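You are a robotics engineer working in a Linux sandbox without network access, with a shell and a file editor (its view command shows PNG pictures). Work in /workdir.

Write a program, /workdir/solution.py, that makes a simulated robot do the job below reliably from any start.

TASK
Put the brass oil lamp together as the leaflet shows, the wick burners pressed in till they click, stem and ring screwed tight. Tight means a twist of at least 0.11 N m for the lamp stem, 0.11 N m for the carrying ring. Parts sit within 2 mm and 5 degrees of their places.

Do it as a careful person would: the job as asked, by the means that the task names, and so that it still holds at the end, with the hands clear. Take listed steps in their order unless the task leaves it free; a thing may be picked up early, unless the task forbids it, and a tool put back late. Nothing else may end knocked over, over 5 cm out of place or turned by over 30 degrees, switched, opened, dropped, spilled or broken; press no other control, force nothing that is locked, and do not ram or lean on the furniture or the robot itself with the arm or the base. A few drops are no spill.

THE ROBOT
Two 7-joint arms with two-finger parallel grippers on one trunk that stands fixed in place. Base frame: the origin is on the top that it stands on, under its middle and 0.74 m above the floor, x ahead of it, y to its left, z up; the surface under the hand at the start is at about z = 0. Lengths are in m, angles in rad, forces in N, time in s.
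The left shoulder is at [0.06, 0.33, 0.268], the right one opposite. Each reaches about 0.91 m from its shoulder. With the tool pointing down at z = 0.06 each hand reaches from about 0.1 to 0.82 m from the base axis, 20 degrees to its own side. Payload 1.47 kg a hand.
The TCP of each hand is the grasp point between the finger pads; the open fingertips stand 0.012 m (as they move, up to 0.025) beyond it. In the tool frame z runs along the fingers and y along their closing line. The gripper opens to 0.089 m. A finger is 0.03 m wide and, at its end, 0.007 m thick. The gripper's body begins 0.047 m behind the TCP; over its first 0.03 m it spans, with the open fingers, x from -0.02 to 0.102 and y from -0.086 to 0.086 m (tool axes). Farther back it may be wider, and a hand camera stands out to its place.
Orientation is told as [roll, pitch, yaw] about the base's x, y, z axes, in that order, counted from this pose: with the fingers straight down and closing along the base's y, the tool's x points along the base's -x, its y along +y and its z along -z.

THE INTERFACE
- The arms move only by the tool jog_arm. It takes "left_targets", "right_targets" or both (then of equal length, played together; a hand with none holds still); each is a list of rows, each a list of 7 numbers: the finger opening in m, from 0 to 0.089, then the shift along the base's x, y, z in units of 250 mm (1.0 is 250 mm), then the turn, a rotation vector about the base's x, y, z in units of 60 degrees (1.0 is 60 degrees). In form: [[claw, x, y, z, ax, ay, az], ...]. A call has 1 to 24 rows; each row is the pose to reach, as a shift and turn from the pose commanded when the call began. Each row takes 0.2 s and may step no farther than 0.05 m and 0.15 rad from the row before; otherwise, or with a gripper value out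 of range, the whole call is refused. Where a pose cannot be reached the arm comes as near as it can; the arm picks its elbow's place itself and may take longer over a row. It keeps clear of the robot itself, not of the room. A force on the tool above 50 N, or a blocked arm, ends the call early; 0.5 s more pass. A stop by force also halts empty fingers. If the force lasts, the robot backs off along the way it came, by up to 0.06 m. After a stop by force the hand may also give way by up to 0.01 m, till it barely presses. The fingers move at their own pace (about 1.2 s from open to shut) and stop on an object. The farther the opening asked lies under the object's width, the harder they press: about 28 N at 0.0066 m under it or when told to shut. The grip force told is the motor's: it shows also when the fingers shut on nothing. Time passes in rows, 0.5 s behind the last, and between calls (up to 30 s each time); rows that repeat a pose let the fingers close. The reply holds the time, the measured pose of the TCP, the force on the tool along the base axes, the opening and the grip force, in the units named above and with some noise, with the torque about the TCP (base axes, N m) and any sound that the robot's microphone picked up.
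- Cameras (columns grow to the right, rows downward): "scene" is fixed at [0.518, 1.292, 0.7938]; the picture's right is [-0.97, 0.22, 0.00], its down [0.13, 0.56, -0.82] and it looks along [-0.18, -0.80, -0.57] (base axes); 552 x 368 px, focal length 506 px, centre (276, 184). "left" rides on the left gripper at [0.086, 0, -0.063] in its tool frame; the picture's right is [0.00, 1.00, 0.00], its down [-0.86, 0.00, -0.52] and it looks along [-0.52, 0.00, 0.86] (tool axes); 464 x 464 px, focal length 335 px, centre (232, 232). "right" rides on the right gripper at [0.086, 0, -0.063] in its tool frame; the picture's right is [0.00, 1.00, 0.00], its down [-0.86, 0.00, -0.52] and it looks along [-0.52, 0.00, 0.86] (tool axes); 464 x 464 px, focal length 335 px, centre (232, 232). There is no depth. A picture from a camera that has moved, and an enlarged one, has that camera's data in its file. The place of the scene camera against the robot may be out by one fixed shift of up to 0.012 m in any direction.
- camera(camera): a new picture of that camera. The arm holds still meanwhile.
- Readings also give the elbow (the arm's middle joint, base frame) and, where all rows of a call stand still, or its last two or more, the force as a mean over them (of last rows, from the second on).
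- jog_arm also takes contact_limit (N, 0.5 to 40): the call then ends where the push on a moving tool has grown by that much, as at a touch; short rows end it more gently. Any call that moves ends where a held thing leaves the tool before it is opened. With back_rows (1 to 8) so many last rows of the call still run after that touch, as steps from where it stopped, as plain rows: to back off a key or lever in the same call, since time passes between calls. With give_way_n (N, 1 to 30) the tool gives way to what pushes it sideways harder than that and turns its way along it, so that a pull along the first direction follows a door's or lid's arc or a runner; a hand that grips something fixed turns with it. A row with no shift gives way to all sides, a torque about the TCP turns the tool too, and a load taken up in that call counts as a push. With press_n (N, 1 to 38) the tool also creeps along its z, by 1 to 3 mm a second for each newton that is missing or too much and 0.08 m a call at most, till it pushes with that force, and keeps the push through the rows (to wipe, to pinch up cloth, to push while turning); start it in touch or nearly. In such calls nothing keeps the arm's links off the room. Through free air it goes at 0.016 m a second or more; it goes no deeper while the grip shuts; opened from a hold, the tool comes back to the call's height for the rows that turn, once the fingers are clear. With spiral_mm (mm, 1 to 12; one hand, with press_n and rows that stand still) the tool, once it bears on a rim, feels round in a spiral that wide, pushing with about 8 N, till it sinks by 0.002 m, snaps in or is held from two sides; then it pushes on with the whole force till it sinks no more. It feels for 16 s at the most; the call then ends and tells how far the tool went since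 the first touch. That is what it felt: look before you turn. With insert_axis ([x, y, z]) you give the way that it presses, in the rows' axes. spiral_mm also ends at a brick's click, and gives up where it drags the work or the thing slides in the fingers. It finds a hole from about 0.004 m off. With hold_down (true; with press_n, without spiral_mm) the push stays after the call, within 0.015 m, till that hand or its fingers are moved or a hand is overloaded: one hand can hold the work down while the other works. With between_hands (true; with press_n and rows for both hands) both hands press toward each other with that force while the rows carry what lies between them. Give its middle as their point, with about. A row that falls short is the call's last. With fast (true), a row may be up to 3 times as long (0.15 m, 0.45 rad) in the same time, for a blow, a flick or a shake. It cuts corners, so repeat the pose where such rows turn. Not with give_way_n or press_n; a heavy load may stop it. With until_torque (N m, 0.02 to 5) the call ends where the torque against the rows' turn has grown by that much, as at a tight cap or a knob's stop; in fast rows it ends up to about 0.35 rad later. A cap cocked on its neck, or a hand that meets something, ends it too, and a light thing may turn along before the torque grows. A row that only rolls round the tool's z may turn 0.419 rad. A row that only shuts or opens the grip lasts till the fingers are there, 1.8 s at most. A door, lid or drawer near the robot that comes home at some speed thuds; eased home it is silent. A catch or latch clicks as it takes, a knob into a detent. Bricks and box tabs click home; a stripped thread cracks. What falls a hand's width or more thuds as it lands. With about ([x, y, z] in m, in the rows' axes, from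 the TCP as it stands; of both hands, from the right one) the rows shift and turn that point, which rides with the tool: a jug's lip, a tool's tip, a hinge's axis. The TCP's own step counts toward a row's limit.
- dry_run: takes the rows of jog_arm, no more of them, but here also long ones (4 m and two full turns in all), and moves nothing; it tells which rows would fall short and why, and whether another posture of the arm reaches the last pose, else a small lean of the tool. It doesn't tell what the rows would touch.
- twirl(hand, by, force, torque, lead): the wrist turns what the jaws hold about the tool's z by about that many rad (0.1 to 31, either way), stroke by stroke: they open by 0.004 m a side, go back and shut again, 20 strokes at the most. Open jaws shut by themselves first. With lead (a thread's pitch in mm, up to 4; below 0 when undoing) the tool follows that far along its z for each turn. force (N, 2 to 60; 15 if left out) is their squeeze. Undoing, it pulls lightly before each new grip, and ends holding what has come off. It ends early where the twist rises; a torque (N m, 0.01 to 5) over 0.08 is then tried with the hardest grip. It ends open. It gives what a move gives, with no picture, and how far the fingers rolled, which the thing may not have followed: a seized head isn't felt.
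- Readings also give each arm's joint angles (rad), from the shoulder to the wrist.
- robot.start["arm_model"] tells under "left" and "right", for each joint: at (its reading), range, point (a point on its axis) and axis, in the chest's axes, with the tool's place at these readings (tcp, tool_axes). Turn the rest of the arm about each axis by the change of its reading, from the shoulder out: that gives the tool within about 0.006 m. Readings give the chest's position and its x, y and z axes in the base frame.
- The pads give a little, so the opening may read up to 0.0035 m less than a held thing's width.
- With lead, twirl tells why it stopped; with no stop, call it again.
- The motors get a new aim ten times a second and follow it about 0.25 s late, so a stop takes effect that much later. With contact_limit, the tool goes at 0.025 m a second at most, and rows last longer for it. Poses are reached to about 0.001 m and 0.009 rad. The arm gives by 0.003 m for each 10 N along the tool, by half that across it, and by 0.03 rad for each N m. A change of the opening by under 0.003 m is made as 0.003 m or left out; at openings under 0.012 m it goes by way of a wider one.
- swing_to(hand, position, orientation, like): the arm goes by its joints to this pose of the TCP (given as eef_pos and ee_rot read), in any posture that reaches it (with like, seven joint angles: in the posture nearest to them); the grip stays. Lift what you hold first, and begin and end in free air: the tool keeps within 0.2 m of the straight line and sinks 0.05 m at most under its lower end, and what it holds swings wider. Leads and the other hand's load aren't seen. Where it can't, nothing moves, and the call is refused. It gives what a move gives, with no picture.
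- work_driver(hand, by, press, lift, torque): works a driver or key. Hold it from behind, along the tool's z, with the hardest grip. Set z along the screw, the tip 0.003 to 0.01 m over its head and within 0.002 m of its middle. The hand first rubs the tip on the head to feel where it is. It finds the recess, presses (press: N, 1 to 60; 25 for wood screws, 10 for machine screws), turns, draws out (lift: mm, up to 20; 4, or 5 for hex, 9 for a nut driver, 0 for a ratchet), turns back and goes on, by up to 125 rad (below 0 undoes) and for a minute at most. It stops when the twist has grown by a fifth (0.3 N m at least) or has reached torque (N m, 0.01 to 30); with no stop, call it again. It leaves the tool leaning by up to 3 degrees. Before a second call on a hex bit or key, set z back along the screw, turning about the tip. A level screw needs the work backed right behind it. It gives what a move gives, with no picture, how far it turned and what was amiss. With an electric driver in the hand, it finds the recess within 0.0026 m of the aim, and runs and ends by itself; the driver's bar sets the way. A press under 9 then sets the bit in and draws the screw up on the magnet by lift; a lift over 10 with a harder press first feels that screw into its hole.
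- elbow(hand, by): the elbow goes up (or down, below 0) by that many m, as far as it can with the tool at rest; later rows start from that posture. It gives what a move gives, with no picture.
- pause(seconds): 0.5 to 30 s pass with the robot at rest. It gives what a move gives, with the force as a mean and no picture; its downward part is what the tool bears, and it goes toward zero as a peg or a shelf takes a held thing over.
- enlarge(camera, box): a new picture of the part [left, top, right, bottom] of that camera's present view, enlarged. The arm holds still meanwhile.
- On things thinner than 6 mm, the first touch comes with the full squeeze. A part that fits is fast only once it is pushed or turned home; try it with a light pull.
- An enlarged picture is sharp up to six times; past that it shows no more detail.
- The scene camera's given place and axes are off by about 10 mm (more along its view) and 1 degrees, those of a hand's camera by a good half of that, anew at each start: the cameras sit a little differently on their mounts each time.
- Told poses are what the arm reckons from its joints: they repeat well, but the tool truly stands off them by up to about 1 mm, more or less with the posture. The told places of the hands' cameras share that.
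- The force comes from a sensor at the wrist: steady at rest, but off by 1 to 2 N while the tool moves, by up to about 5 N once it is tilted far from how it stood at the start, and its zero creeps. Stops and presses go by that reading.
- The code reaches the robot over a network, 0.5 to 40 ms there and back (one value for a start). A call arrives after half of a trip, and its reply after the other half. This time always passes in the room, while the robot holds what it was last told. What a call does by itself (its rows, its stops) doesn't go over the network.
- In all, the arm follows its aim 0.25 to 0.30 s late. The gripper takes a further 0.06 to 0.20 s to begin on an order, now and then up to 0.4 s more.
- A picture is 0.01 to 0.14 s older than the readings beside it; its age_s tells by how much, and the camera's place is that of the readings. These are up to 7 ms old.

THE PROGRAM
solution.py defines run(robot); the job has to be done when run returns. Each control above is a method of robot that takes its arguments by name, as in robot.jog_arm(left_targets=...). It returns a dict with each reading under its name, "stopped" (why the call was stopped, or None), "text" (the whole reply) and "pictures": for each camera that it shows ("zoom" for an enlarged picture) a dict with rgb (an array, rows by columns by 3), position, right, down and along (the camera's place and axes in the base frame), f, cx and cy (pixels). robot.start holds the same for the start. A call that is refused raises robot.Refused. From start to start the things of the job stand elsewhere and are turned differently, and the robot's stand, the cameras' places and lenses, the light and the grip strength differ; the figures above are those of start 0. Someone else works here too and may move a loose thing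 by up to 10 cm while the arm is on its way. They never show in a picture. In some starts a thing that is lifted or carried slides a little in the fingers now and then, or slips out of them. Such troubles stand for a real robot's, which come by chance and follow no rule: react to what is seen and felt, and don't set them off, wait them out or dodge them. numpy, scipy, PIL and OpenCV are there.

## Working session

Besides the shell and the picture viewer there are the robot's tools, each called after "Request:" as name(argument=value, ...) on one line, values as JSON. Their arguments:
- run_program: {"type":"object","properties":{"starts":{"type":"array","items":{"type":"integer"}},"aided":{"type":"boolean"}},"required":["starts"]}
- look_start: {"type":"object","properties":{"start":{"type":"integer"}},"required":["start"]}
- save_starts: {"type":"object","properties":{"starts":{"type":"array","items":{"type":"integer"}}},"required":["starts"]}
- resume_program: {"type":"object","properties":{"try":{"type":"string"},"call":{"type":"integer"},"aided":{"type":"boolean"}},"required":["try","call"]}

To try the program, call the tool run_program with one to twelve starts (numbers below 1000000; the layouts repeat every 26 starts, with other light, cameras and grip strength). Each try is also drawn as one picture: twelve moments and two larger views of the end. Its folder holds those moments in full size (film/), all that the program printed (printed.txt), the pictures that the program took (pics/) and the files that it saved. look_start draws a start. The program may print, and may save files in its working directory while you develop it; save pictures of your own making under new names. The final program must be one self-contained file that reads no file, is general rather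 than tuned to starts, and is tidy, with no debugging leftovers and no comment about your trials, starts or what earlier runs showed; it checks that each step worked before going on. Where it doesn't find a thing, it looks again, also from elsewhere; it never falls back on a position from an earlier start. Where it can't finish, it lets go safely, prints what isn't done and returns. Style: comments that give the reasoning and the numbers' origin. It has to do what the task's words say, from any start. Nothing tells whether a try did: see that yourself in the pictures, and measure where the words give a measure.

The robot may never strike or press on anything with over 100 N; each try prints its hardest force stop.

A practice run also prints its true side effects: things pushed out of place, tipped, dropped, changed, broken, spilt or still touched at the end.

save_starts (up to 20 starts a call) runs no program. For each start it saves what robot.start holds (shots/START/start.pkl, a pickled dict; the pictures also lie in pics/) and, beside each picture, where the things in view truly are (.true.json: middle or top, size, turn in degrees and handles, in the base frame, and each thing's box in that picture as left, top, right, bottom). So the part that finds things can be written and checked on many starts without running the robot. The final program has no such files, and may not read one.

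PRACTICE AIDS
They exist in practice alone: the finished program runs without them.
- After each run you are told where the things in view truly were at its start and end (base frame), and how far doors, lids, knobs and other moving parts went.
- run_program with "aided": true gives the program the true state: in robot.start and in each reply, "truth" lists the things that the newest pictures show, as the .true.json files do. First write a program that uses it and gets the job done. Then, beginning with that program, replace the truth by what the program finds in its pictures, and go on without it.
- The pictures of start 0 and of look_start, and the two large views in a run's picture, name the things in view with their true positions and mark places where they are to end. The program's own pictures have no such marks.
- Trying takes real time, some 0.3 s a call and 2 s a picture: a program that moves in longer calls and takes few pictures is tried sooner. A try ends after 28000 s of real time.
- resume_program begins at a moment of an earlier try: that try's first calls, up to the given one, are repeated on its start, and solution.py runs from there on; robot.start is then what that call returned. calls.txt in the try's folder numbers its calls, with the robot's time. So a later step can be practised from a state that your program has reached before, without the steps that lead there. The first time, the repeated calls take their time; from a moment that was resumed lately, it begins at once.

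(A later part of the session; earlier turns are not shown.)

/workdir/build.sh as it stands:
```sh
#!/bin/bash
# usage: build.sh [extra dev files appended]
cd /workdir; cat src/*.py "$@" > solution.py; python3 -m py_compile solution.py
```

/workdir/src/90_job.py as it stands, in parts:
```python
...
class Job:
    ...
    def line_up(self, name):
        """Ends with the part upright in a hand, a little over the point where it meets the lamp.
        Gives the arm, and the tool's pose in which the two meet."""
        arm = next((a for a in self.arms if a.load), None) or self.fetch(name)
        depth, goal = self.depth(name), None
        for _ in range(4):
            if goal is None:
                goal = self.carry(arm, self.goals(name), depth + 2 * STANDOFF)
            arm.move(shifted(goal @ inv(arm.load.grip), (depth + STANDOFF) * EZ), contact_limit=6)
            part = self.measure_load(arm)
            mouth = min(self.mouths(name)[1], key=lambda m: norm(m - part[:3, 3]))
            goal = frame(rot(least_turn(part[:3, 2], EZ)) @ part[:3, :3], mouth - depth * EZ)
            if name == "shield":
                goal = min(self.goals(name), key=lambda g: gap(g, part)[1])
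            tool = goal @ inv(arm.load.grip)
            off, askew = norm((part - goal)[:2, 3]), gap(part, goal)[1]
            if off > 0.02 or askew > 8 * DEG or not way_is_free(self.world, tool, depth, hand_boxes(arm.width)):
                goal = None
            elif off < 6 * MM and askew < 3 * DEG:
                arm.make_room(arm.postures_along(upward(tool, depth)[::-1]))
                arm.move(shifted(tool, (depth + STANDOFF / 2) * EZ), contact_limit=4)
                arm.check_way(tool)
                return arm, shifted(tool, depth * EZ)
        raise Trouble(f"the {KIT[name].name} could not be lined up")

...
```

```bash
cd /workdir && sed -i 's/arm.postures_along(upward(tool, depth)/arm.postures_along(upward(self.world, tool, depth)/' src/90_job.py && ./build.sh && python3 dev/undef.py; cat src/80_grips.py; cat src/40_world.py
```

```text
unused globals {'CUP_TOP', 'CUP_RADIUS', 'run'}
unused methods []
unused attrs set()

# ---------------------------------------------------------------- choosing a grip

# Places on the pads, in the tool's x and z, where the middle of the held stretch may come to lie.
PAD_X, PAD_Z = np.arange(-15, 15.1, 1.5)[:, None] * MM, np.arange(-3, 29, 1.0) * MM
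AMPLE, SCANT = 4.5 * MM, 1.3 * MM       # gaps: no worry, and just over the arm's error
PLAY = 10 * MM                          # how much wider than the part the fingers come down
LET_GO = 7 * MM                         # and how much they open to let go
HOVER = 0.07

Plan = namedtuple("Plan", "cost arm grip hold goal postures")


def careful_boxes(opening, shut_to=None):
    """Far from the pads, an error of a degree or two counts: the gripper's body is taken 4 mm larger."""
    boxes = hand_boxes(opening, shut_to)
    boxes[8:] += np.array([[-4], [4]]) * MM
    return boxes


def table_gaps(R, centre, boxes):
    """The gripper's height over the table, for each place of the centre on the pads."""
    return centre[2] + (boxes * R[2]).min(1).sum(1).min() - PAD_X * R[2, 0] - PAD_Z * R[2, 2]


def point_gaps(local, boxes):
    """Likewise its gap to points, which are given from the centre along the tool's axes."""
    squares = np.full((PAD_X.size, PAD_Z.size), AMPLE ** 2, np.float32)
    least, most = np.array([PAD_X.min(), 0, PAD_Z.min()]) - AMPLE, np.array([PAD_X.max(), 0, PAD_Z.max()]) + AMPLE
    local = inside(local, boxes[:, 0].min(0) - most, boxes[:, 1].max(0) - least)
    for low, high in boxes if len(local) else []:
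        near = inside(local, low - most, high - least)
        if len(near):
            dx, dy, dz = (np.maximum(0, np.maximum(low[i] - v, v - high[i])).astype(np.float32) ** 2
                          for i, v in enumerate(near[:, i, None, None] + by for i, by in enumerate((PAD_X, 0, PAD_Z))))
            squares = np.minimum(squares, (dx + dy + dz).min(0))
    return np.sqrt(squares)


def column_cost(world, R, centre, opening):
    """For the same places: the robot stops short where a guard ball touches an arm's column."""
    near = world.columns[norm(world.columns[:, :3] - centre) < 0.27]
    if not len(near):
        return 0
    tcp = centre - PAD_X[..., None] * R[:, 0] - PAD_Z[:, None] * R[:, 2]
    gaps = ball_gaps(riding(frame(R), guard_balls(opening)) + np.insert(tcp, 3, 0, -1)[:, :, None], near)
    gaps = np.minimum(gaps, norm(tcp[..., :2] - near[0, :2]) - 0.1 * (tcp[..., 2] > 0.036))       # see sidestep
    return np.where(gaps < -2 * MM, np.inf, (np.maximum(0, 12 * MM - gaps) / (10 * MM)) ** 2)


def gap_cost(gaps):
    return np.where(gaps < SCANT, np.inf, (np.maximum(0, AMPLE - gaps) / (3 * MM)) ** 3)


def hold_cost(axis, length, width):
    """A long line of contact, well inside the pads' edges, keeps the part from pivoting."""
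    t = np.linspace(-length / 2, length / 2, 21)[:, None, None]
    from_edge = np.minimum(0.015 - np.abs(PAD_X + t * axis[0]), fingertip(width) - PAD_Z - t * axis[2])
    line = ramp(from_edge, 0.5 * MM, 3.5 * MM).mean(0) * length
    off_centre = (PAD_X ** 2 + (PAD_Z - 0.008) ** 2) / 0.04 ** 2
    return np.where(line < 1.5 * MM, np.inf, 7 * MM / np.maximum(line, MM) + off_centre)


@lru_cache(maxsize=None)
def own_cost(shape, hold, side, pitch):
    """How well the pads hold the part, and how clear of it the rest of the gripper stays."""
    R, boxes = hold.axes @ tool_axes(side, pitch), careful_boxes(hold.width + PLAY, hold.width)
    local = (shape.cloud - hold.centre) @ R
    beside = local[np.abs(local[:, 1]) > hold.width / 2 + 0.5 * MM]       # the rest lies between the pads
    gaps = np.minimum(point_gaps(beside, boxes[[0, 1, 2, 4, 5, 6]]), point_gaps(local, boxes[[3, *range(7, 13)]]))
    return np.float32(hold_cost(hold.axes[:, 2] @ R, hold.length, hold.width) + gap_cost(gaps))


def tilt_cost(R):
    """Upright tools reach best, and feel forces best."""
    return 0.3 * (np.arccos(np.clip(-R[2, 2], -1, 1)) / (45 * DEG)) ** 2 + 2 * R[2, 1] ** 2


def sidestep(world, tool):
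    """The robot lets the TCP within 0.112 m of an arm's column only close over the table.  To take
    a part there, the hand comes down farther out, by this shift, and slides in along its pads."""
    out = min((tool[:3, 3] - base for base in world.bases), key=norm) * (1, 1, 0)
    along = unit(np.cross(tool[:3, 1], EZ))
    return along * (along @ unit(out)) * max(0, 0.119 - norm(out)) * (tool[2, 3] < 0.045)


def upward(world, tool, by):
    """The way up from a pose, which is the way down to it too."""
    return [tool] + [shifted(tool, sidestep(world, tool) + h * EZ) for h in (by / 2, by)]


def way_is_free(world, tool, by, boxes, without=()):
    points, aside = world.points(apply(tool, 0.015 * EZ), without), sidestep(world, tool)
    shifts = [unit(aside) * d for d in np.arange(0, norm(aside), 0.006)] + [aside + h * EZ for h in np.arange(0, by, 0.006)]
    return all(hand_gap(shifted(tool, shift), boxes, points) > 0.6 * MM for shift in shifts)


class Grips:
    """Searches the ways to move one part, while all else stays where it is."""

    def __init__(self, arms, world, name, rough=False):
        self.arms, self.world, self.name, self.shape = arms, world, name, KIT[name]
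        self.holds = self.shape.pinches if rough else self.shape.holds
        self.surroundings, self.rooms, self.reaches = {}, {}, {}        # results that are asked for again and again

    def room_cost(self, hold, T, R, play):
        """With the part at T and the tool's axes R in the part's frame, for each place on the pads."""
        place, R = apply(T, hold.centre), T[:3, :3] @ R
        if R[2, 2] > 0.1 or abs(R[2, 1]) > 0.72:
            return np.inf
        spot = tuple(place.round(4))
        key = (hold, play, spot, *R.round(3).ravel())
        if key not in self.rooms:
            boxes = careful_boxes(hold.width + play, hold.least)
            gaps = table_gaps(R, place, boxes)
            if gaps.max() >= SCANT:
                if spot not in self.surroundings:
                    self.surroundings[spot] = self.world.points(place, [self.name]) - place
                gaps = np.minimum(gaps, point_gaps(self.surroundings[spot] @ R, boxes))
            cost = gap_cost(gaps) + tilt_cost(R) + column_cost(self.world, R, place, hold.width + play)
            self.rooms[key] = np.float32(cost) if np.isfinite(cost).any() else np.inf
        return self.rooms[key]

    def choices(self, pose, goals):
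        """(cost, part's pose in the tool frame, hold, goal) for every grip with which the gripper has
        room both where the part lies and at a goal."""
        choices, ups = [], np.array(goals)[:, 2, :3]
        for hold in self.holds:
            for pitch, side in grid(np.arange(-180, 180, 7.5), hold.sides) * DEG:
                R = hold.axes @ tool_axes(side, pitch)
                if (ups @ R[:, 2]).min() > 0.1:
                    continue
                cost = self.room_cost(hold, pose, R, PLAY)
                if np.isfinite(cost).any():
                    cost = cost + own_cost(self.shape, hold, side, pitch)
                for goal in goals if np.isfinite(cost).any() else []:
                    total = cost + self.room_cost(hold, goal, R, LET_GO)
                    i, k = np.unravel_index(total.argmin(), total.shape)
                    if np.isfinite(total[i, k]):
                        grip = frame(R.T, (PAD_X[i, 0], 0, PAD_Z[k]) - R.T @ hold.centre)
                        choices.append((total[i, k], grip, hold, goal))
        return sorted(choices, key=lambda c: c[0])

    def reaching(self, arm, tools, by):
        """Costs and postures, worked out once for tool poses within a centimetre or so of each other."""
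        keys = [(arm, by, *T[:3, :3].round(2).ravel(), *(T[:3, 3] / 0.012).round()) for T in tools]
        new = {key: upward(self.world, T, by) for key, T in zip(keys, tools) if key not in self.reaches}
        if new:
            opening = self.shape.holds[0].width + PLAY
            self.reaches.update(zip(new, zip(*arm.best_postures(list(new.values()), opening))))
        return [self.reaches[key] for key in keys]

    def plan(self, pose, goals, rise):
        """The cheapest way for one hand to take the part and lower it by rise to one of the goals, or None."""
        choices, best = self.choices(pose, goals), None
        for first in range(0, len(choices), 200):
            batch, plans = choices[first:first + 200], []
            if best and best.cost < batch[0][0] + 0.7:
                break
            for arm in self.arms:
                takes = self.reaching(arm, [pose @ inv(c[1]) for c in batch], HOVER)
                takes = [(c, take) for c, take in zip(batch, takes) if np.isfinite(take[0])]
                puts = self.reaching(arm, [c[3] @ inv(c[1]) for c, _ in takes], rise)
                plans += [Plan(c[0] + take[0] + put[0], arm, *c[1:], take[1]) for (c, take), put in zip(takes, puts)]
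            for plan in sorted(plans, key=lambda p: p.cost)[:40]:
                if plan.cost >= (best.cost if best else np.inf):
                    break
                take, put, width, least = pose @ inv(plan.grip), plan.goal @ inv(plan.grip), plan.hold.width, plan.hold.least
                if (way_is_free(self.world, take, HOVER, hand_boxes(width + PLAY))
                        and way_is_free(self.world, take, HOVER, hand_boxes(width, least), [self.name])
                        and way_is_free(self.world, put, rise, hand_boxes(width + LET_GO, least), [self.name])):
                    best = plan
        return best


def best_way(arms, world, tools, by, opening, without, shut_to=None, stroke=()):
    """Of several tool poses, the one that an arm best comes straight down to, and from which it can
    make the motions of the stroke: (arm, index, postures)."""
    boxes, points = careful_boxes(opening, shut_to), world.points(apply(tools[0], 0.015 * EZ), without)
    paths = [[motion @ T for motion in stroke[::-1]] + upward(world, T, by) for T in tools]
    gaps = [min(hand_gap(T, boxes, points) for T in path[:-2]) for path in paths]
    room = [gap_cost(max(g, SCANT)) + tilt_cost(T) + 100 * (g <= 0) for g, T in zip(gaps, tools)]
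    ways = []
    for arm in arms:
        costs, postures = arm.best_postures(paths, opening)
        ways += [(cost + room[i], arm, i, postures[i]) for i, cost in enumerate(costs) if np.isfinite(cost)]
    for _, arm, i, postures in sorted(ways, key=lambda w: w[0]):
        if way_is_free(world, tools[i], by, hand_boxes(opening, shut_to), without):
            return arm, i, postures
    raise NoWay("no hand gets there")


def free_spots(world, name):
    """A few places on the table with room all round, handy for both arms."""
    spots = grid(np.arange(0.2, 0.6, 0.02), np.arange(-0.4, 0.6, 0.02), [0])
    spots = spots[on_plan(cv2.erode(world.top, np.ones((35, 35))), spots) > 0]
    things = np.vstack([world.furniture] + [apply(T, KIT[n].sparse) for n, T in world.poses.items() if n != name])
    room = np.minimum(cKDTree(things[:, :2]).query(spots[:, :2])[0], norm(spots - world.poses["foot"][:3, 3]) - 0.12)
    merit = np.minimum(room, 0.14) - 0.3 * sum(np.maximum(0, np.abs(norm(spots - base) - 0.45) - 0.1) for base in world.bases)
    chosen = []
    for i in np.argsort(-merit):
        if room[i] > min(KIT[name].reach, 0.065) + 0.015 and all(norm(spots[i] - s) > 0.1 for s in chosen):
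            chosen.append(spots[i])
    return chosen[:4]

# ---------------------------------------------------------------- what stands in the way

def bar(back, half_width, fronts):
    """A block along x, from (x of its front, height) pairs."""
    return slices("steel", [np.array([(x, -half_width, z), (x, half_width, z), (back, half_width, z), (back, -half_width, z)])
                            for x, z in fronts])


# The robot's fixed parts, measured from pictures: the mast of the camera post as balls (x, y, z, radius),
# the socket and clamp that it stands in, and an arm's base with its cable plugs.
POST = np.array([(*p, 0.026) for p in np.linspace((-0.01, 0, 0.1), (-0.15, 0, 0.7), 18)] + [(-0.14, 0, 0.77, 0.08)])
POST_BASE = lathe("steel", [(50, 0), (50, 45), (36, 75)]) + bar(-130, 26, [(55, 45), (82, 106)])
ARM_BASE = lathe("steel", [(63, 0), (63, 8), (49, 135)]) + bar(-100, 25, [(-40, 10), (-40, 50)])


class World:
    """Where the parts and the furniture were last seen."""

    def __init__(self, bases):
        self.poses = {}                        # parts that are not in a hand
        self.bases = bases                     # where the arms stand on the table
        self.stand = POST_BASE + [piece for base in bases for piece in placed(ARM_BASE, frame(p=base))]
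        self.stand_points = thinned(np.vstack([skin(points, 4 * MM) for _, points in self.stand]), 3 * MM)
        self.columns = np.array([(*base[:2], z, 0.046) for base in bases for z in np.arange(0, 0.21, 0.025)])
        self.furniture = self.stand_points     # joined by points on the leaflet and the boards
        self.leaflet = None
        self.boards = []
        self.top = None                        # map of the table top
        self.wall = (EX, 0.62)                 # (normal, distance), until the leaflet is seen
        self._tree = (None, None)

    def pieces(self, without=()):
        return [piece for name, T in self.poses.items() if name not in without for piece in placed(KIT[name].pieces, T)]

    def points(self, near, without=()):
        """Points on everything that a hand at this place could touch, dense where its fingers are."""
        clouds = [apply(T, KIT[name].cloud) for name, T in self.poses.items() if name not in without]
        return graded(np.vstack(clouds + [self.furniture]), near)

    def tree(self):
        key = (len(self.furniture), [(name, T.tobytes()) for name, T in self.poses.items()])
        if key != self._tree[0]:
            clouds = [apply(T, KIT[name].sparse) for name, T in self.poses.items()]
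            self._tree = (key, cKDTree(thinned(np.vstack(clouds + [self.furniture, -EZ]), 0.007)))
        return self._tree[1]

    def distance(self, sets):
        """Least gap between each set of balls and the parts, furniture, table and wall."""
        things = self.tree().query(sets[..., :3], distance_upper_bound=0.11)[0]
        return np.minimum((np.minimum(things, sets[..., 2]) - sets[..., 3]).min(1), self.wall_distance(sets))

    def wall_distance(self, sets):
        """Strings of chillies and garlic hang on it from 0.68 m upward, and stand out by 0.12 m."""
        hung = 0.12 * ramp(sets[..., 2] + sets[..., 3], 0.58, 0.7)
        return (self.wall[1] - hung - sets @ np.r_[self.wall[0], 1]).min(1)


def graded(points, near):
    away = norm(points - near)
    return np.vstack([points[away < 0.025], thinned(points[(away >= 0.025) & (away < 0.06)], 3 * MM),
                      thinned(points[(away >= 0.06) & (away < 0.26)], 6 * MM)])


def hand_gap(tool, boxes, points):
    """Finer than World.distance, for work close to things: the gripper's gap to the points."""
    close = inside(apply(inv(tool), points), boxes[:, 0].min(0) - 0.012, boxes[:, 1].max(0) + 0.012)
    return min(box_distance(boxes, close), 0.012)
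```

```bash
cd /workdir && cat src/50_motion.py; cat all.sh
```

```text
# ---------------------------------------------------------------- moving an arm

OPEN = 0.089
TRAVEL_GAP = 0.015
LOW_PARTS = 0.05        # hands travel above this height, in case a part has been moved under their way

JOINT_WEIGHTS = (1, 1, 0.8, 0.8, 0.4, 0.4, 0.15)      # roughly how far each joint moves the hand

Load = namedtuple("Load", "name grip width")       # a part in the hand; grip is its pose in the tool frame


class NoWay(Trouble):
    """No route was found, or a move was refused; the arm stands in free air."""


class Arm:
    def __init__(self, robot, hand, readings, world):
        self.robot, self.hand, self.readings, self.world = robot, hand, readings, world
        self.kin = Kinematics(robot.start["arm_model"][hand], np.array(robot.start["chest position"]))
        self.other = None
        self.asked = OPEN              # the opening last asked for
        self.load = None
        self.clicks = 0                # heard during this arm's moves
        self.at_work = False           # it stands at the lamp, and must not be sent away
        self.parkings = []             # (posture, its balls) for standing out of the other arm's way
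        self.aim, self.shunned, self.trail = None, [], []
        self.dice = np.random.default_rng(0)
        first = robot.start["pictures"][hand]
        self.camera = inv(self.pose) @ frame(np.c_[first["right"], first["down"], first["along"]], first["position"])
        self.f, self.size = first["f"], len(first["rgb"])
        self.mount = np.zeros(6)       # correction of the camera's told place and axes
        self.white = np.ones(3, np.float32)      # gains that take out the camera's colour cast

    # -- readings

    def call(self, control, **arguments):
        try:
            reply = getattr(self.robot, control)(**arguments)
        except self.robot.Refused as why:
            raise NoWay(f"the {self.hand} arm refused {control}: {why}") from None
        self.readings.update(reply)
        self.clicks += any(word in str(reply.get("heard")) for word in ("click", "snap"))
        return reply

    def reading(self, name):
        return np.array(self.readings[f"{self.hand}_{name}"])

    @property
    def q(self):
        return self.reading("joint angles")

    @property
    def pose(self):
        R = Rotation.from_euler("xyz", self.reading("ee_rot")).as_matrix() @ tool_axes(0)
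        return frame(R, self.reading("eef_pos"))

    @property
    def width(self):
        return float(self.reading("grip_width"))

    def force(self):
        self.call("pause", seconds=0.5)
        return self.reading("mean force")

    def twist(self, point):
        """The torque on the tool about the vertical through a point."""
        force = self.force()
        return (self.reading("moment") + np.cross(self.pose[:3, 3] - point, force))[2]

    # -- clearance

    def with_load(self, balls):
        if self.load:
            points = apply(self.load.grip, thinned(KIT[self.load.name].sparse, 0.016))
            balls = np.vstack([balls, np.c_[points, np.full(len(points), 0.012)]])
        return balls

    def body(self, q=None):
        """All the balls of this arm in one posture."""
        links = self.kin.links(self.q if q is None else q)
        hand = riding(links[:, 7:] @ self.kin.tool, self.with_load(hand_balls(self.width)))
        return np.vstack([self.kin.balls(links)[0], hand[0]])

    def clearance(self, q, working=False, opening=None, planning=False):
        """Least gap of each posture to anything.  A working gripper's gap to things on the table
        is left to hand_gap.  In planning, the other arm is taken to make way if it can."""
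        world, links, link = self.world, self.kin.links(q), ARM_BALLS[:, 0]
        arm, T = self.kin.balls(links), links[:, 7] @ self.kin.tool
        opening = self.width if opening is None else opening
        hand, guard = riding(T[:, None], self.with_load(hand_balls(opening))), riding(T[:, None], guard_balls(opening))

        def from_link(first):
            return np.concatenate([arm[:, link >= first], hand], 1)

        def gaps_to(balls):
            return np.minimum(ball_gaps(from_link(2), balls), ball_gaps(guard, balls) + TRAVEL_GAP)

        others = [b for _, b in self.other.parkings] if planning and self.other.can_make_way else [self.other.body()]
        gaps = [np.max([gaps_to(balls) for balls in others], 0),
                ball_gaps(from_link(2), POST),
                ball_gaps(guard, world.columns) + 0.012,
                ball_gaps(guard, arm[:, (link == 1) | (link == 2)]) + 0.02,
                ball_gaps(from_link(5), arm[:, link <= 2]) + 0.008,       # the balls are about that much too large
                ball_gaps(hand, arm[:, (link == 3) | (link == 4)]) + 0.008,
                # swing_to takes some other posture if the elbow would end more than 0.03 m under the TCP,
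                # and will not point the tool upward.
                self.kin.elbow(links)[:, 2] + 0.03 - T[:, 2, 3],
                0.25 * (0.3 - T[:, 2, 2])]
        if working:
            gaps += [world.distance(arm[:, link >= 1]), world.wall_distance(hand)]
        else:
            gaps += [world.distance(from_link(1)), (hand[..., 2] - hand[..., 3]).min(1) - LOW_PARTS]
        return np.min(gaps, 0)

    def shun(self):
        """Makes the posture last aimed at dearer, so that a retry goes about it differently."""
        self.shunned += [] if self.aim is None else [self.aim]
        self.aim = None

    def distaste(self, q):
        """It is highest for the same posture, and still high for the same pose of the tool."""
        if not self.shunned:
            return 0
        tools = self.kin.tool_pose(q).reshape(q.shape[:-1] + (16,))
        return sum(np.exp(-(norm((q - p) * JOINT_WEIGHTS) / 0.25) ** 2)
                   + np.exp(-(norm(tools - self.kin.tool_pose(p).ravel()) / 0.12) ** 2) for p in self.shunned)

    # -- travel by the joints

    def waypoint(self, start, goal, n):
        """A posture to try in round n: somewhere above the straight way, or drawn in as when parked,
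        or one that the arm came by."""
        if n % 5 == 4 and n // 5 < len(self.trail):
            return self.trail[-1 - n // 5]
        middle = start + self.dice.random() * (goal - start) + [0, -0.2, 0, -0.2, 0, 0, 0]
        q = self.dice.normal(middle, min(0.2 + n / 50, 1.2) * self.dice.uniform(0.4, 1))
        if n > 20 and n % 5 < 2:
            q[[1, 3, 4, 5]] = self.dice.normal([-0.7 * np.cos(q[2]), 2.1, 0, 1.7], 0.25)
        return np.clip(q, self.kin.low + 0.1, self.kin.high - 0.1)

    def route(self, goal, room=TRAVEL_GAP, rounds=600):
        """Postures to pass on a clear way to the goal: two trees are grown toward each other."""
        start = self.q
        ends = self.clearance(np.array([start, goal]))

        def advance(a, b):
            """The postures from a toward b as far as they are clear, and whether that is all the way."""
            q = np.linspace(a, b, int(np.abs(b - a).max() / 0.04) + 2)
            # An end that stands close to something may be left and reached, with a growing gap.
            need = np.minimum(*(g - 0.003 + 0.03 * norm(q - e) for g, e in zip(ends, (start, goal))))
            for first in range(0, len(q), 16):
                clear = self.clearance(q[first:first + 16]) >= need[first:first + 16].clip(None, room)
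                if not clear.all():
                    return q[:first + clear.argmin()], False
            return q, True

        def shortened(path):
            last = next((i for i in range(len(path) - 1, 1, -1) if advance(path[0], path[i])[1]), 1)
            return [path[last]] + (shortened(path[last:]) if last < len(path) - 1 else [])

        if advance(start, goal)[1]:
            return [goal]
        trees = [[start]], [[goal]]
        for n in range(rounds):
            target = self.waypoint(start, goal, n)
            for tree in trees[::1 if n % 2 else -1]:
                path = min(tree, key=lambda p: norm((p[-1] - target) * JOINT_WEIGHTS) + 0.1 * len(p))
                q, arrived = advance(path[-1], target)
                q = q if arrived else q[:-4]
                if len(q) < 3 or self.kin.strain(q[-1:])[0] > 1.2:
                    break
                target = q[-1]
                tree.append(path + [target])
            else:
                if arrived:
                    return shortened(trees[0][-1] + trees[1][-1][-2::-1])
        raise NoWay(f"no clear way for the {self.hand} arm")

    def swing(self, goal, depth=0):
        """One straight stretch in joint space, cut up where swing_to would not take it whole."""
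        start = self.q
        way = self.kin.tool_pose(np.linspace(start, goal, 15))
        p = way[:, :3, 3]
        if depth > 2 or (norm(p - np.linspace(p[0], p[-1], 15)).max() < 0.15 and p[:, 2].min() > p[[0, -1], 2].min() - 0.03):
            angles = roll_pitch_yaw(way[-1, :3, :3] @ tool_axes(0))
            try:
                reply = self.call("swing_to", hand=self.hand, position=p[-1].tolist(),
                                  orientation=angles.tolist(), like=goal.tolist())
            except NoWay:
                if depth > 4 or np.abs(goal - start).max() < 0.12:
                    raise
            else:
                if reply["stopped"]:
                    raise Trouble(f"the {self.hand} arm was stopped: {reply['stopped']}")
                if norm(self.body() - self.body(goal)).max() > 0.05:
                    raise NoWay(f"the {self.hand} arm took another posture")
                return
        self.swing((start + goal) / 2, depth + 1)
        self.swing(goal, depth + 1)

    def go(self, goal):
        """If the robot will not take a route, one with more room is tried from where it got to."""
        if np.abs(goal - self.q).max() < 0.01:
            return
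        if self.clearance(goal, working=True)[0] > 0.004:
            for room in (TRAVEL_GAP, 2 * TRAVEL_GAP):
                route = self.route(goal, room)
                with suppress(NoWay):
                    for q in route:
                        self.trail.append(self.q)
                        self.swing(q)
                    return
        raise NoWay(f"the {self.hand} arm cannot go there")

    def choose_parkings(self):
        """Drawn in and turned to its own side as far as the wall allows.  The shoulder bulges over
        things that lie near the base, so there is one posture for each way that it may point."""
        side = np.sign(self.kin.shoulder[1])
        choices = grid(np.radians([125, 90, 55, 10, -30]), np.radians([0, 90, 180, 270]))
        q, owner = self.kin.postures([frame(tool_axes(side * out + yaw), self.kin.shoulder + 0.26 * level(side * out) + 0.14 * EZ)
                                      for out, yaw in choices], self.q)
        room, strain = self.clearance(q), self.kin.strain(q)
        costs = strain + np.maximum(0, 0.05 - room) / 0.01 + np.abs(choices[owner, 0] - 1.4) + 0.1 * np.abs(q[:, 6])
        tried = []
        for i in np.argsort(costs):
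            if room[i] > 0.025 and strain[i] < 1 and all(abs(wrap(q[i, 0] - p[0])) > 0.9 for p, _ in self.parkings) \
                    and all(norm(q[i, :3] - p[:3]) > 0.8 for p in tried):
                tried.append(q[i])
                with suppress(NoWay):
                    self.route(q[i], rounds=200)
                    self.parkings.append((q[i], self.body(q[i])))

    @property
    def can_make_way(self):
        return bool(self.parkings) and not self.load and not self.at_work

    def make_room(self, postures, ample=False):
        """Has the other arm go to a near parking place, if it is in the way of any of these postures."""
        needed, other = np.vstack([self.body(q) for q in postures]), self.other

        def room(balls):
            return min(ball_gaps(needed, balls), 0.25 if ample else 0.08)

        present = room(other.body())
        if other.can_make_way and (ample or present < 0.04):
            for q, balls in sorted(other.parkings, key=lambda p: 0.003 * norm(p[0] - other.q) - room(p[1])):
                with suppress(NoWay):
                    return other.go(q) if room(balls) > present else None
            raise NoWay(f"the {other.hand} arm cannot make way")

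    def travel(self, postures):
        """Goes to the last of the postures, once there is room for all of them."""
        self.aim = postures[-1]
        self.make_room(postures)
        try:
            self.go(postures[-1])
        except NoWay:
            self.make_room([*postures, *np.linspace(self.q, postures[-1], 5)], ample=True)
            self.go(postures[-1])

    def postures_along(self, poses):
        return self.follow(self.q[None], [T[None] for T in poses])[0][0]

    def follow(self, q, poses):
        """The postures that the tool's straight way through the poses leads to from each of q."""
        steps, good = [q], np.ones(len(q), bool)
        for goals in poses:
            q, arrived = self.kin.solve(goals, q, 8)
            good &= arrived & (np.abs(q - steps[-1]).max(1) < 1.0)
            steps.append(q)
        return np.stack(steps, 1), good

    def best_postures(self, ways, opening):
        """For each way (equally long lists of tool poses): its cost, and its postures; the cost is
        infinite where the arm cannot go that way."""
        ways = np.array(ways)
        costs, best = np.full(len(ways), np.inf), np.zeros(ways.shape[:2] + (7,))
        q, owner = self.kin.postures(ways[:, 0], self.q)
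        if len(q):
            q, good = self.follow(q, ways[owner, 1:].swapaxes(0, 1))
            flat = q.reshape(-1, 7)
            room = self.clearance(flat, True, opening, planning=True).reshape(len(q), -1).min(1)
            strain = self.kin.strain(flat).reshape(len(q), -1).max(1)
            cost = (strain ** 2 + strain ** 6 + (np.maximum(0, 0.045 - room) / 0.028) ** 3
                    + 0.08 * norm((q[:, -1] - self.q) * JOINT_WEIGHTS) + self.kin.oddness(q[:, 0]) + self.distaste(q[:, -1]))
            for i in np.flatnonzero(good & (room > 0.008) & (strain < 1.2)):
                if cost[i] < costs[owner[i]]:
                    costs[owner[i]], best[owner[i]] = cost[i], q[i]
        return costs, best

    # -- straight moves of the tool

    def way_to(self, goal):
        here = self.pose
        return goal[:3, 3] - here[:3, 3], rotvec(goal[:3, :3] @ here[:3, :3].T)

    def rows(self, stages):
        return {f"{self.hand}_targets": [[self.asked, *(shift / 0.25).tolist(), *(turn / (60 * DEG)).tolist()]
                                         for shift, turn in stages]}

    def jog(self, shift=(0, 0, 0), turn=(0, 0, 0), step=0.02, turn_step=0.12, rest=0, **options):
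        """Shift and turn from the present aim, in even rows; rest adds rows that stand still."""
        shift, turn = np.array(shift, float), np.array(turn, float)
        count = max(1, int(np.ceil(max(norm(shift) / step, norm(turn) / turn_step))))
        done = 0
        while True:
            n = min(count - done, 24 - rest)
            shares = np.r_[1:n + 1, [n] * rest] / count
            reply = self.call("jog_arm", **self.rows((s * shift, s * turn) for s in shares), **options)
            done += n
            if reply["stopped"] or done == count:
                return reply

    def move(self, goal, **options):
        """Straight to a pose in free air."""
        for _ in range(2):
            reply = self.jog(*self.way_to(goal), **options)
            if reply["stopped"]:
                raise Trouble(f"the {self.hand} arm was stopped: {reply['stopped']}")
            distance, angle = gap(self.pose, goal)
            if distance < 2.5 * MM and angle < 1.2 * DEG:
                return
        raise Trouble(f"the {self.hand} arm fell short by {distance / MM:.0f} mm")

    def check_way(self, *poses):
        """Asks the robot beforehand, since it would swerve from a straight way to keep clear of itself."""
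        ends = [np.zeros((2, 3))] + [self.way_to(T) for T in poses]
        stages = [stage for a, b in zip(ends, ends[1:]) for stage in np.linspace(a, b, 5)[1:]]
        if "fall short" in self.robot.dry_run(**self.rows(stages))["text"]:
            raise NoWay(f"the {self.hand} arm cannot go straight there")

    def zero_in(self, goal):
        """Nearer than move gets it.  A joint that reverses jumps by up to a millimetre, so the
        sideways error is taken out by halves."""
        self.move(goal, contact_limit=4)
        for _ in range(4):
            error = (goal - self.pose)[:3, 3] * (1, 1, 0)
            if norm(error) > 0.35 * MM:
                self.jog(error / 2)

    def lower(self, height, limit, step=5 * MM):
        """Straight down to a height, or till the push has grown by limit; gives the way that is left."""
        self.jog((height - self.pose[2, 3]) * EZ, step=step, contact_limit=limit)
        return self.pose[2, 3] - height

    def grip(self, opening):
        self.asked = float(np.clip(opening, 0, OPEN))
        self.jog(rest=1)

    @property
    def holding(self):
        """The pads give by up to 3.5 mm."""
        return bool(self.load) and self.width > self.load.width - min(7 * MM, 0.7 * self.load.width)

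    def withdraw(self):
        """Straight out from among things, till the arm is free to swing: upward with a load,
        else along the fingers or upward, whichever leaves more room."""
        self.at_work = False
        here, boxes = self.pose, hand_boxes(self.width)
        points = self.world.points(apply(here, 0.015 * EZ))
        lengths = np.arange(0, 0.23, 0.01)
        best = (-np.inf, None)
        for way in [EZ] if self.load else [-here[:3, 2], unit(EZ - here[:3, 2]), EZ]:
            q = self.postures_along([shifted(here, way * d) for d in lengths[1:]])
            room = self.clearance(q)
            possible = np.minimum.accumulate((self.clearance(q, True) > min(0.004, room[0])) & (self.kin.slack(q) > 0.02))
            merit = np.where(possible, np.minimum(room, 0.022), -1) - 0.01 * lengths
            length = lengths[merit.argmax()]
            tightest = min(hand_gap(shifted(here, way * d), boxes, points) for d in np.arange(0.004, length + 0.005, 0.004))
            best = max(best, (merit.max() + 10 * min(tightest, 3 * MM), way * length), key=lambda b: b[0])
        if norm(best[1]):
            self.jog(best[1], step=0.012)

#!/bin/bash
# all.sh ARGS...: fake runs on two cores
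cd /workdir; export OMP_NUM_THREADS=1 OPENBLAS_NUM_THREADS=1
printf '%s\n' "$@" | xargs -P2 -n2 python3 -W ignore dev/fake.py
```

```bash
cd /workdir && time ./all.sh 12 0 1 16 4 9 22 25 2>&1 | tail -80
```

```text
12 ok 88s sw183 [3678, 1, 2] burner 3 STAGE c7.8 l w33 p45>45 r0
1 ok 162s sw200 [8808, 12, 0] burner 1 STAGE c2.9 r w14 p-23>-23 r0; burner 2 STAGE c2.6 l w33 p-0>-0 r0; burner 3 c6.1 l w14 p53>-38 r0
16 ok 91s sw149 [2814, 2, 2] ring STAGE c5.8 r w11 p-33>-33 r3
0 FAIL 183s sw162 [7609, 8, 4] burner 2 STAGE c2.3 r w33 p-0>-0 r0; burner 3 STAGE c1.1 r w14 p-0>0 r0; burner 3 STAGE c2.1 r w19 p0>0 r0; burner 3 STAGE c2.5 r w14 p-7>-7 r0; !! burner 3: there is no way to take the wick burner; burner 3 STAGE c4.1 r w14 p-7>-8 r-0; burner 3 STAGE c2.2 r w14 p-0>0 r0; burner 3 STAGE c1.5 r w14 p-0>0 r0; burner 3 STAGE c3.1 r w14 p15>15 r0; burner 3 STAGE c3.3 r w14 p8>8 r0; burner 3 STAGE c3.0 r w14 p-7>-7 r-0
22 FAIL 117s sw117 [1796, 0, 6] !! burner 2: no hand gets there; burner 3 STAGE c3.9 r w14 p-30>-30 r0; burner 3 STAGE c3.7 r w14 p15>15 r-0; burner 3 STAGE c3.4 r w14 p7>7 r-0; !! burner 3: there is no way to take the wick burner; burner 3 STAGE c1.9 r w14 p0>0 r0; burner 3 STAGE c1.7 r w14 p0>0 r-0; burner 3 STAGE c1.8 r w14 p-0>0 r0; burner 3 STAGE c1.7 r w14 p-0>0 r0; burner 3 STAGE c3.2 r w14 p-15>-15 r-0
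4 ok 141s sw150 [2676, 2, 4] burner 2 STAGE c2.1 r w14 p0>0 r0; !! burner 2: no hand gets there; burner 3 STAGE c1.5 r w14 p-7>-8 r0; burner 3 STAGE c1.5 r w14 p-0>0 r-0; burner 3 STAGE c3.0 r w14 p-15>-15 r0; !! burner 3: there is no way to take the wick burner; burner 3 STAGE c3.0 r w14 p15>15 r-0; burner 3 c5.2 r w14 p-0>90 r-0; !! burner 3: no clear way for the right arm; ring STAGE c3.1 r w16 p-1>-5 r30; !! ring: no hand gets there
25 FAIL 20s sw4 [812, 0, 4] !! stem: no hand gets there
9 ok 75s sw156 [3599, 2, 6] burner 2 STAGE c1.8 l w14 p-7>-8 r0
real	7m49.939s
user	14m4.228s
sys	0m27.042s
```

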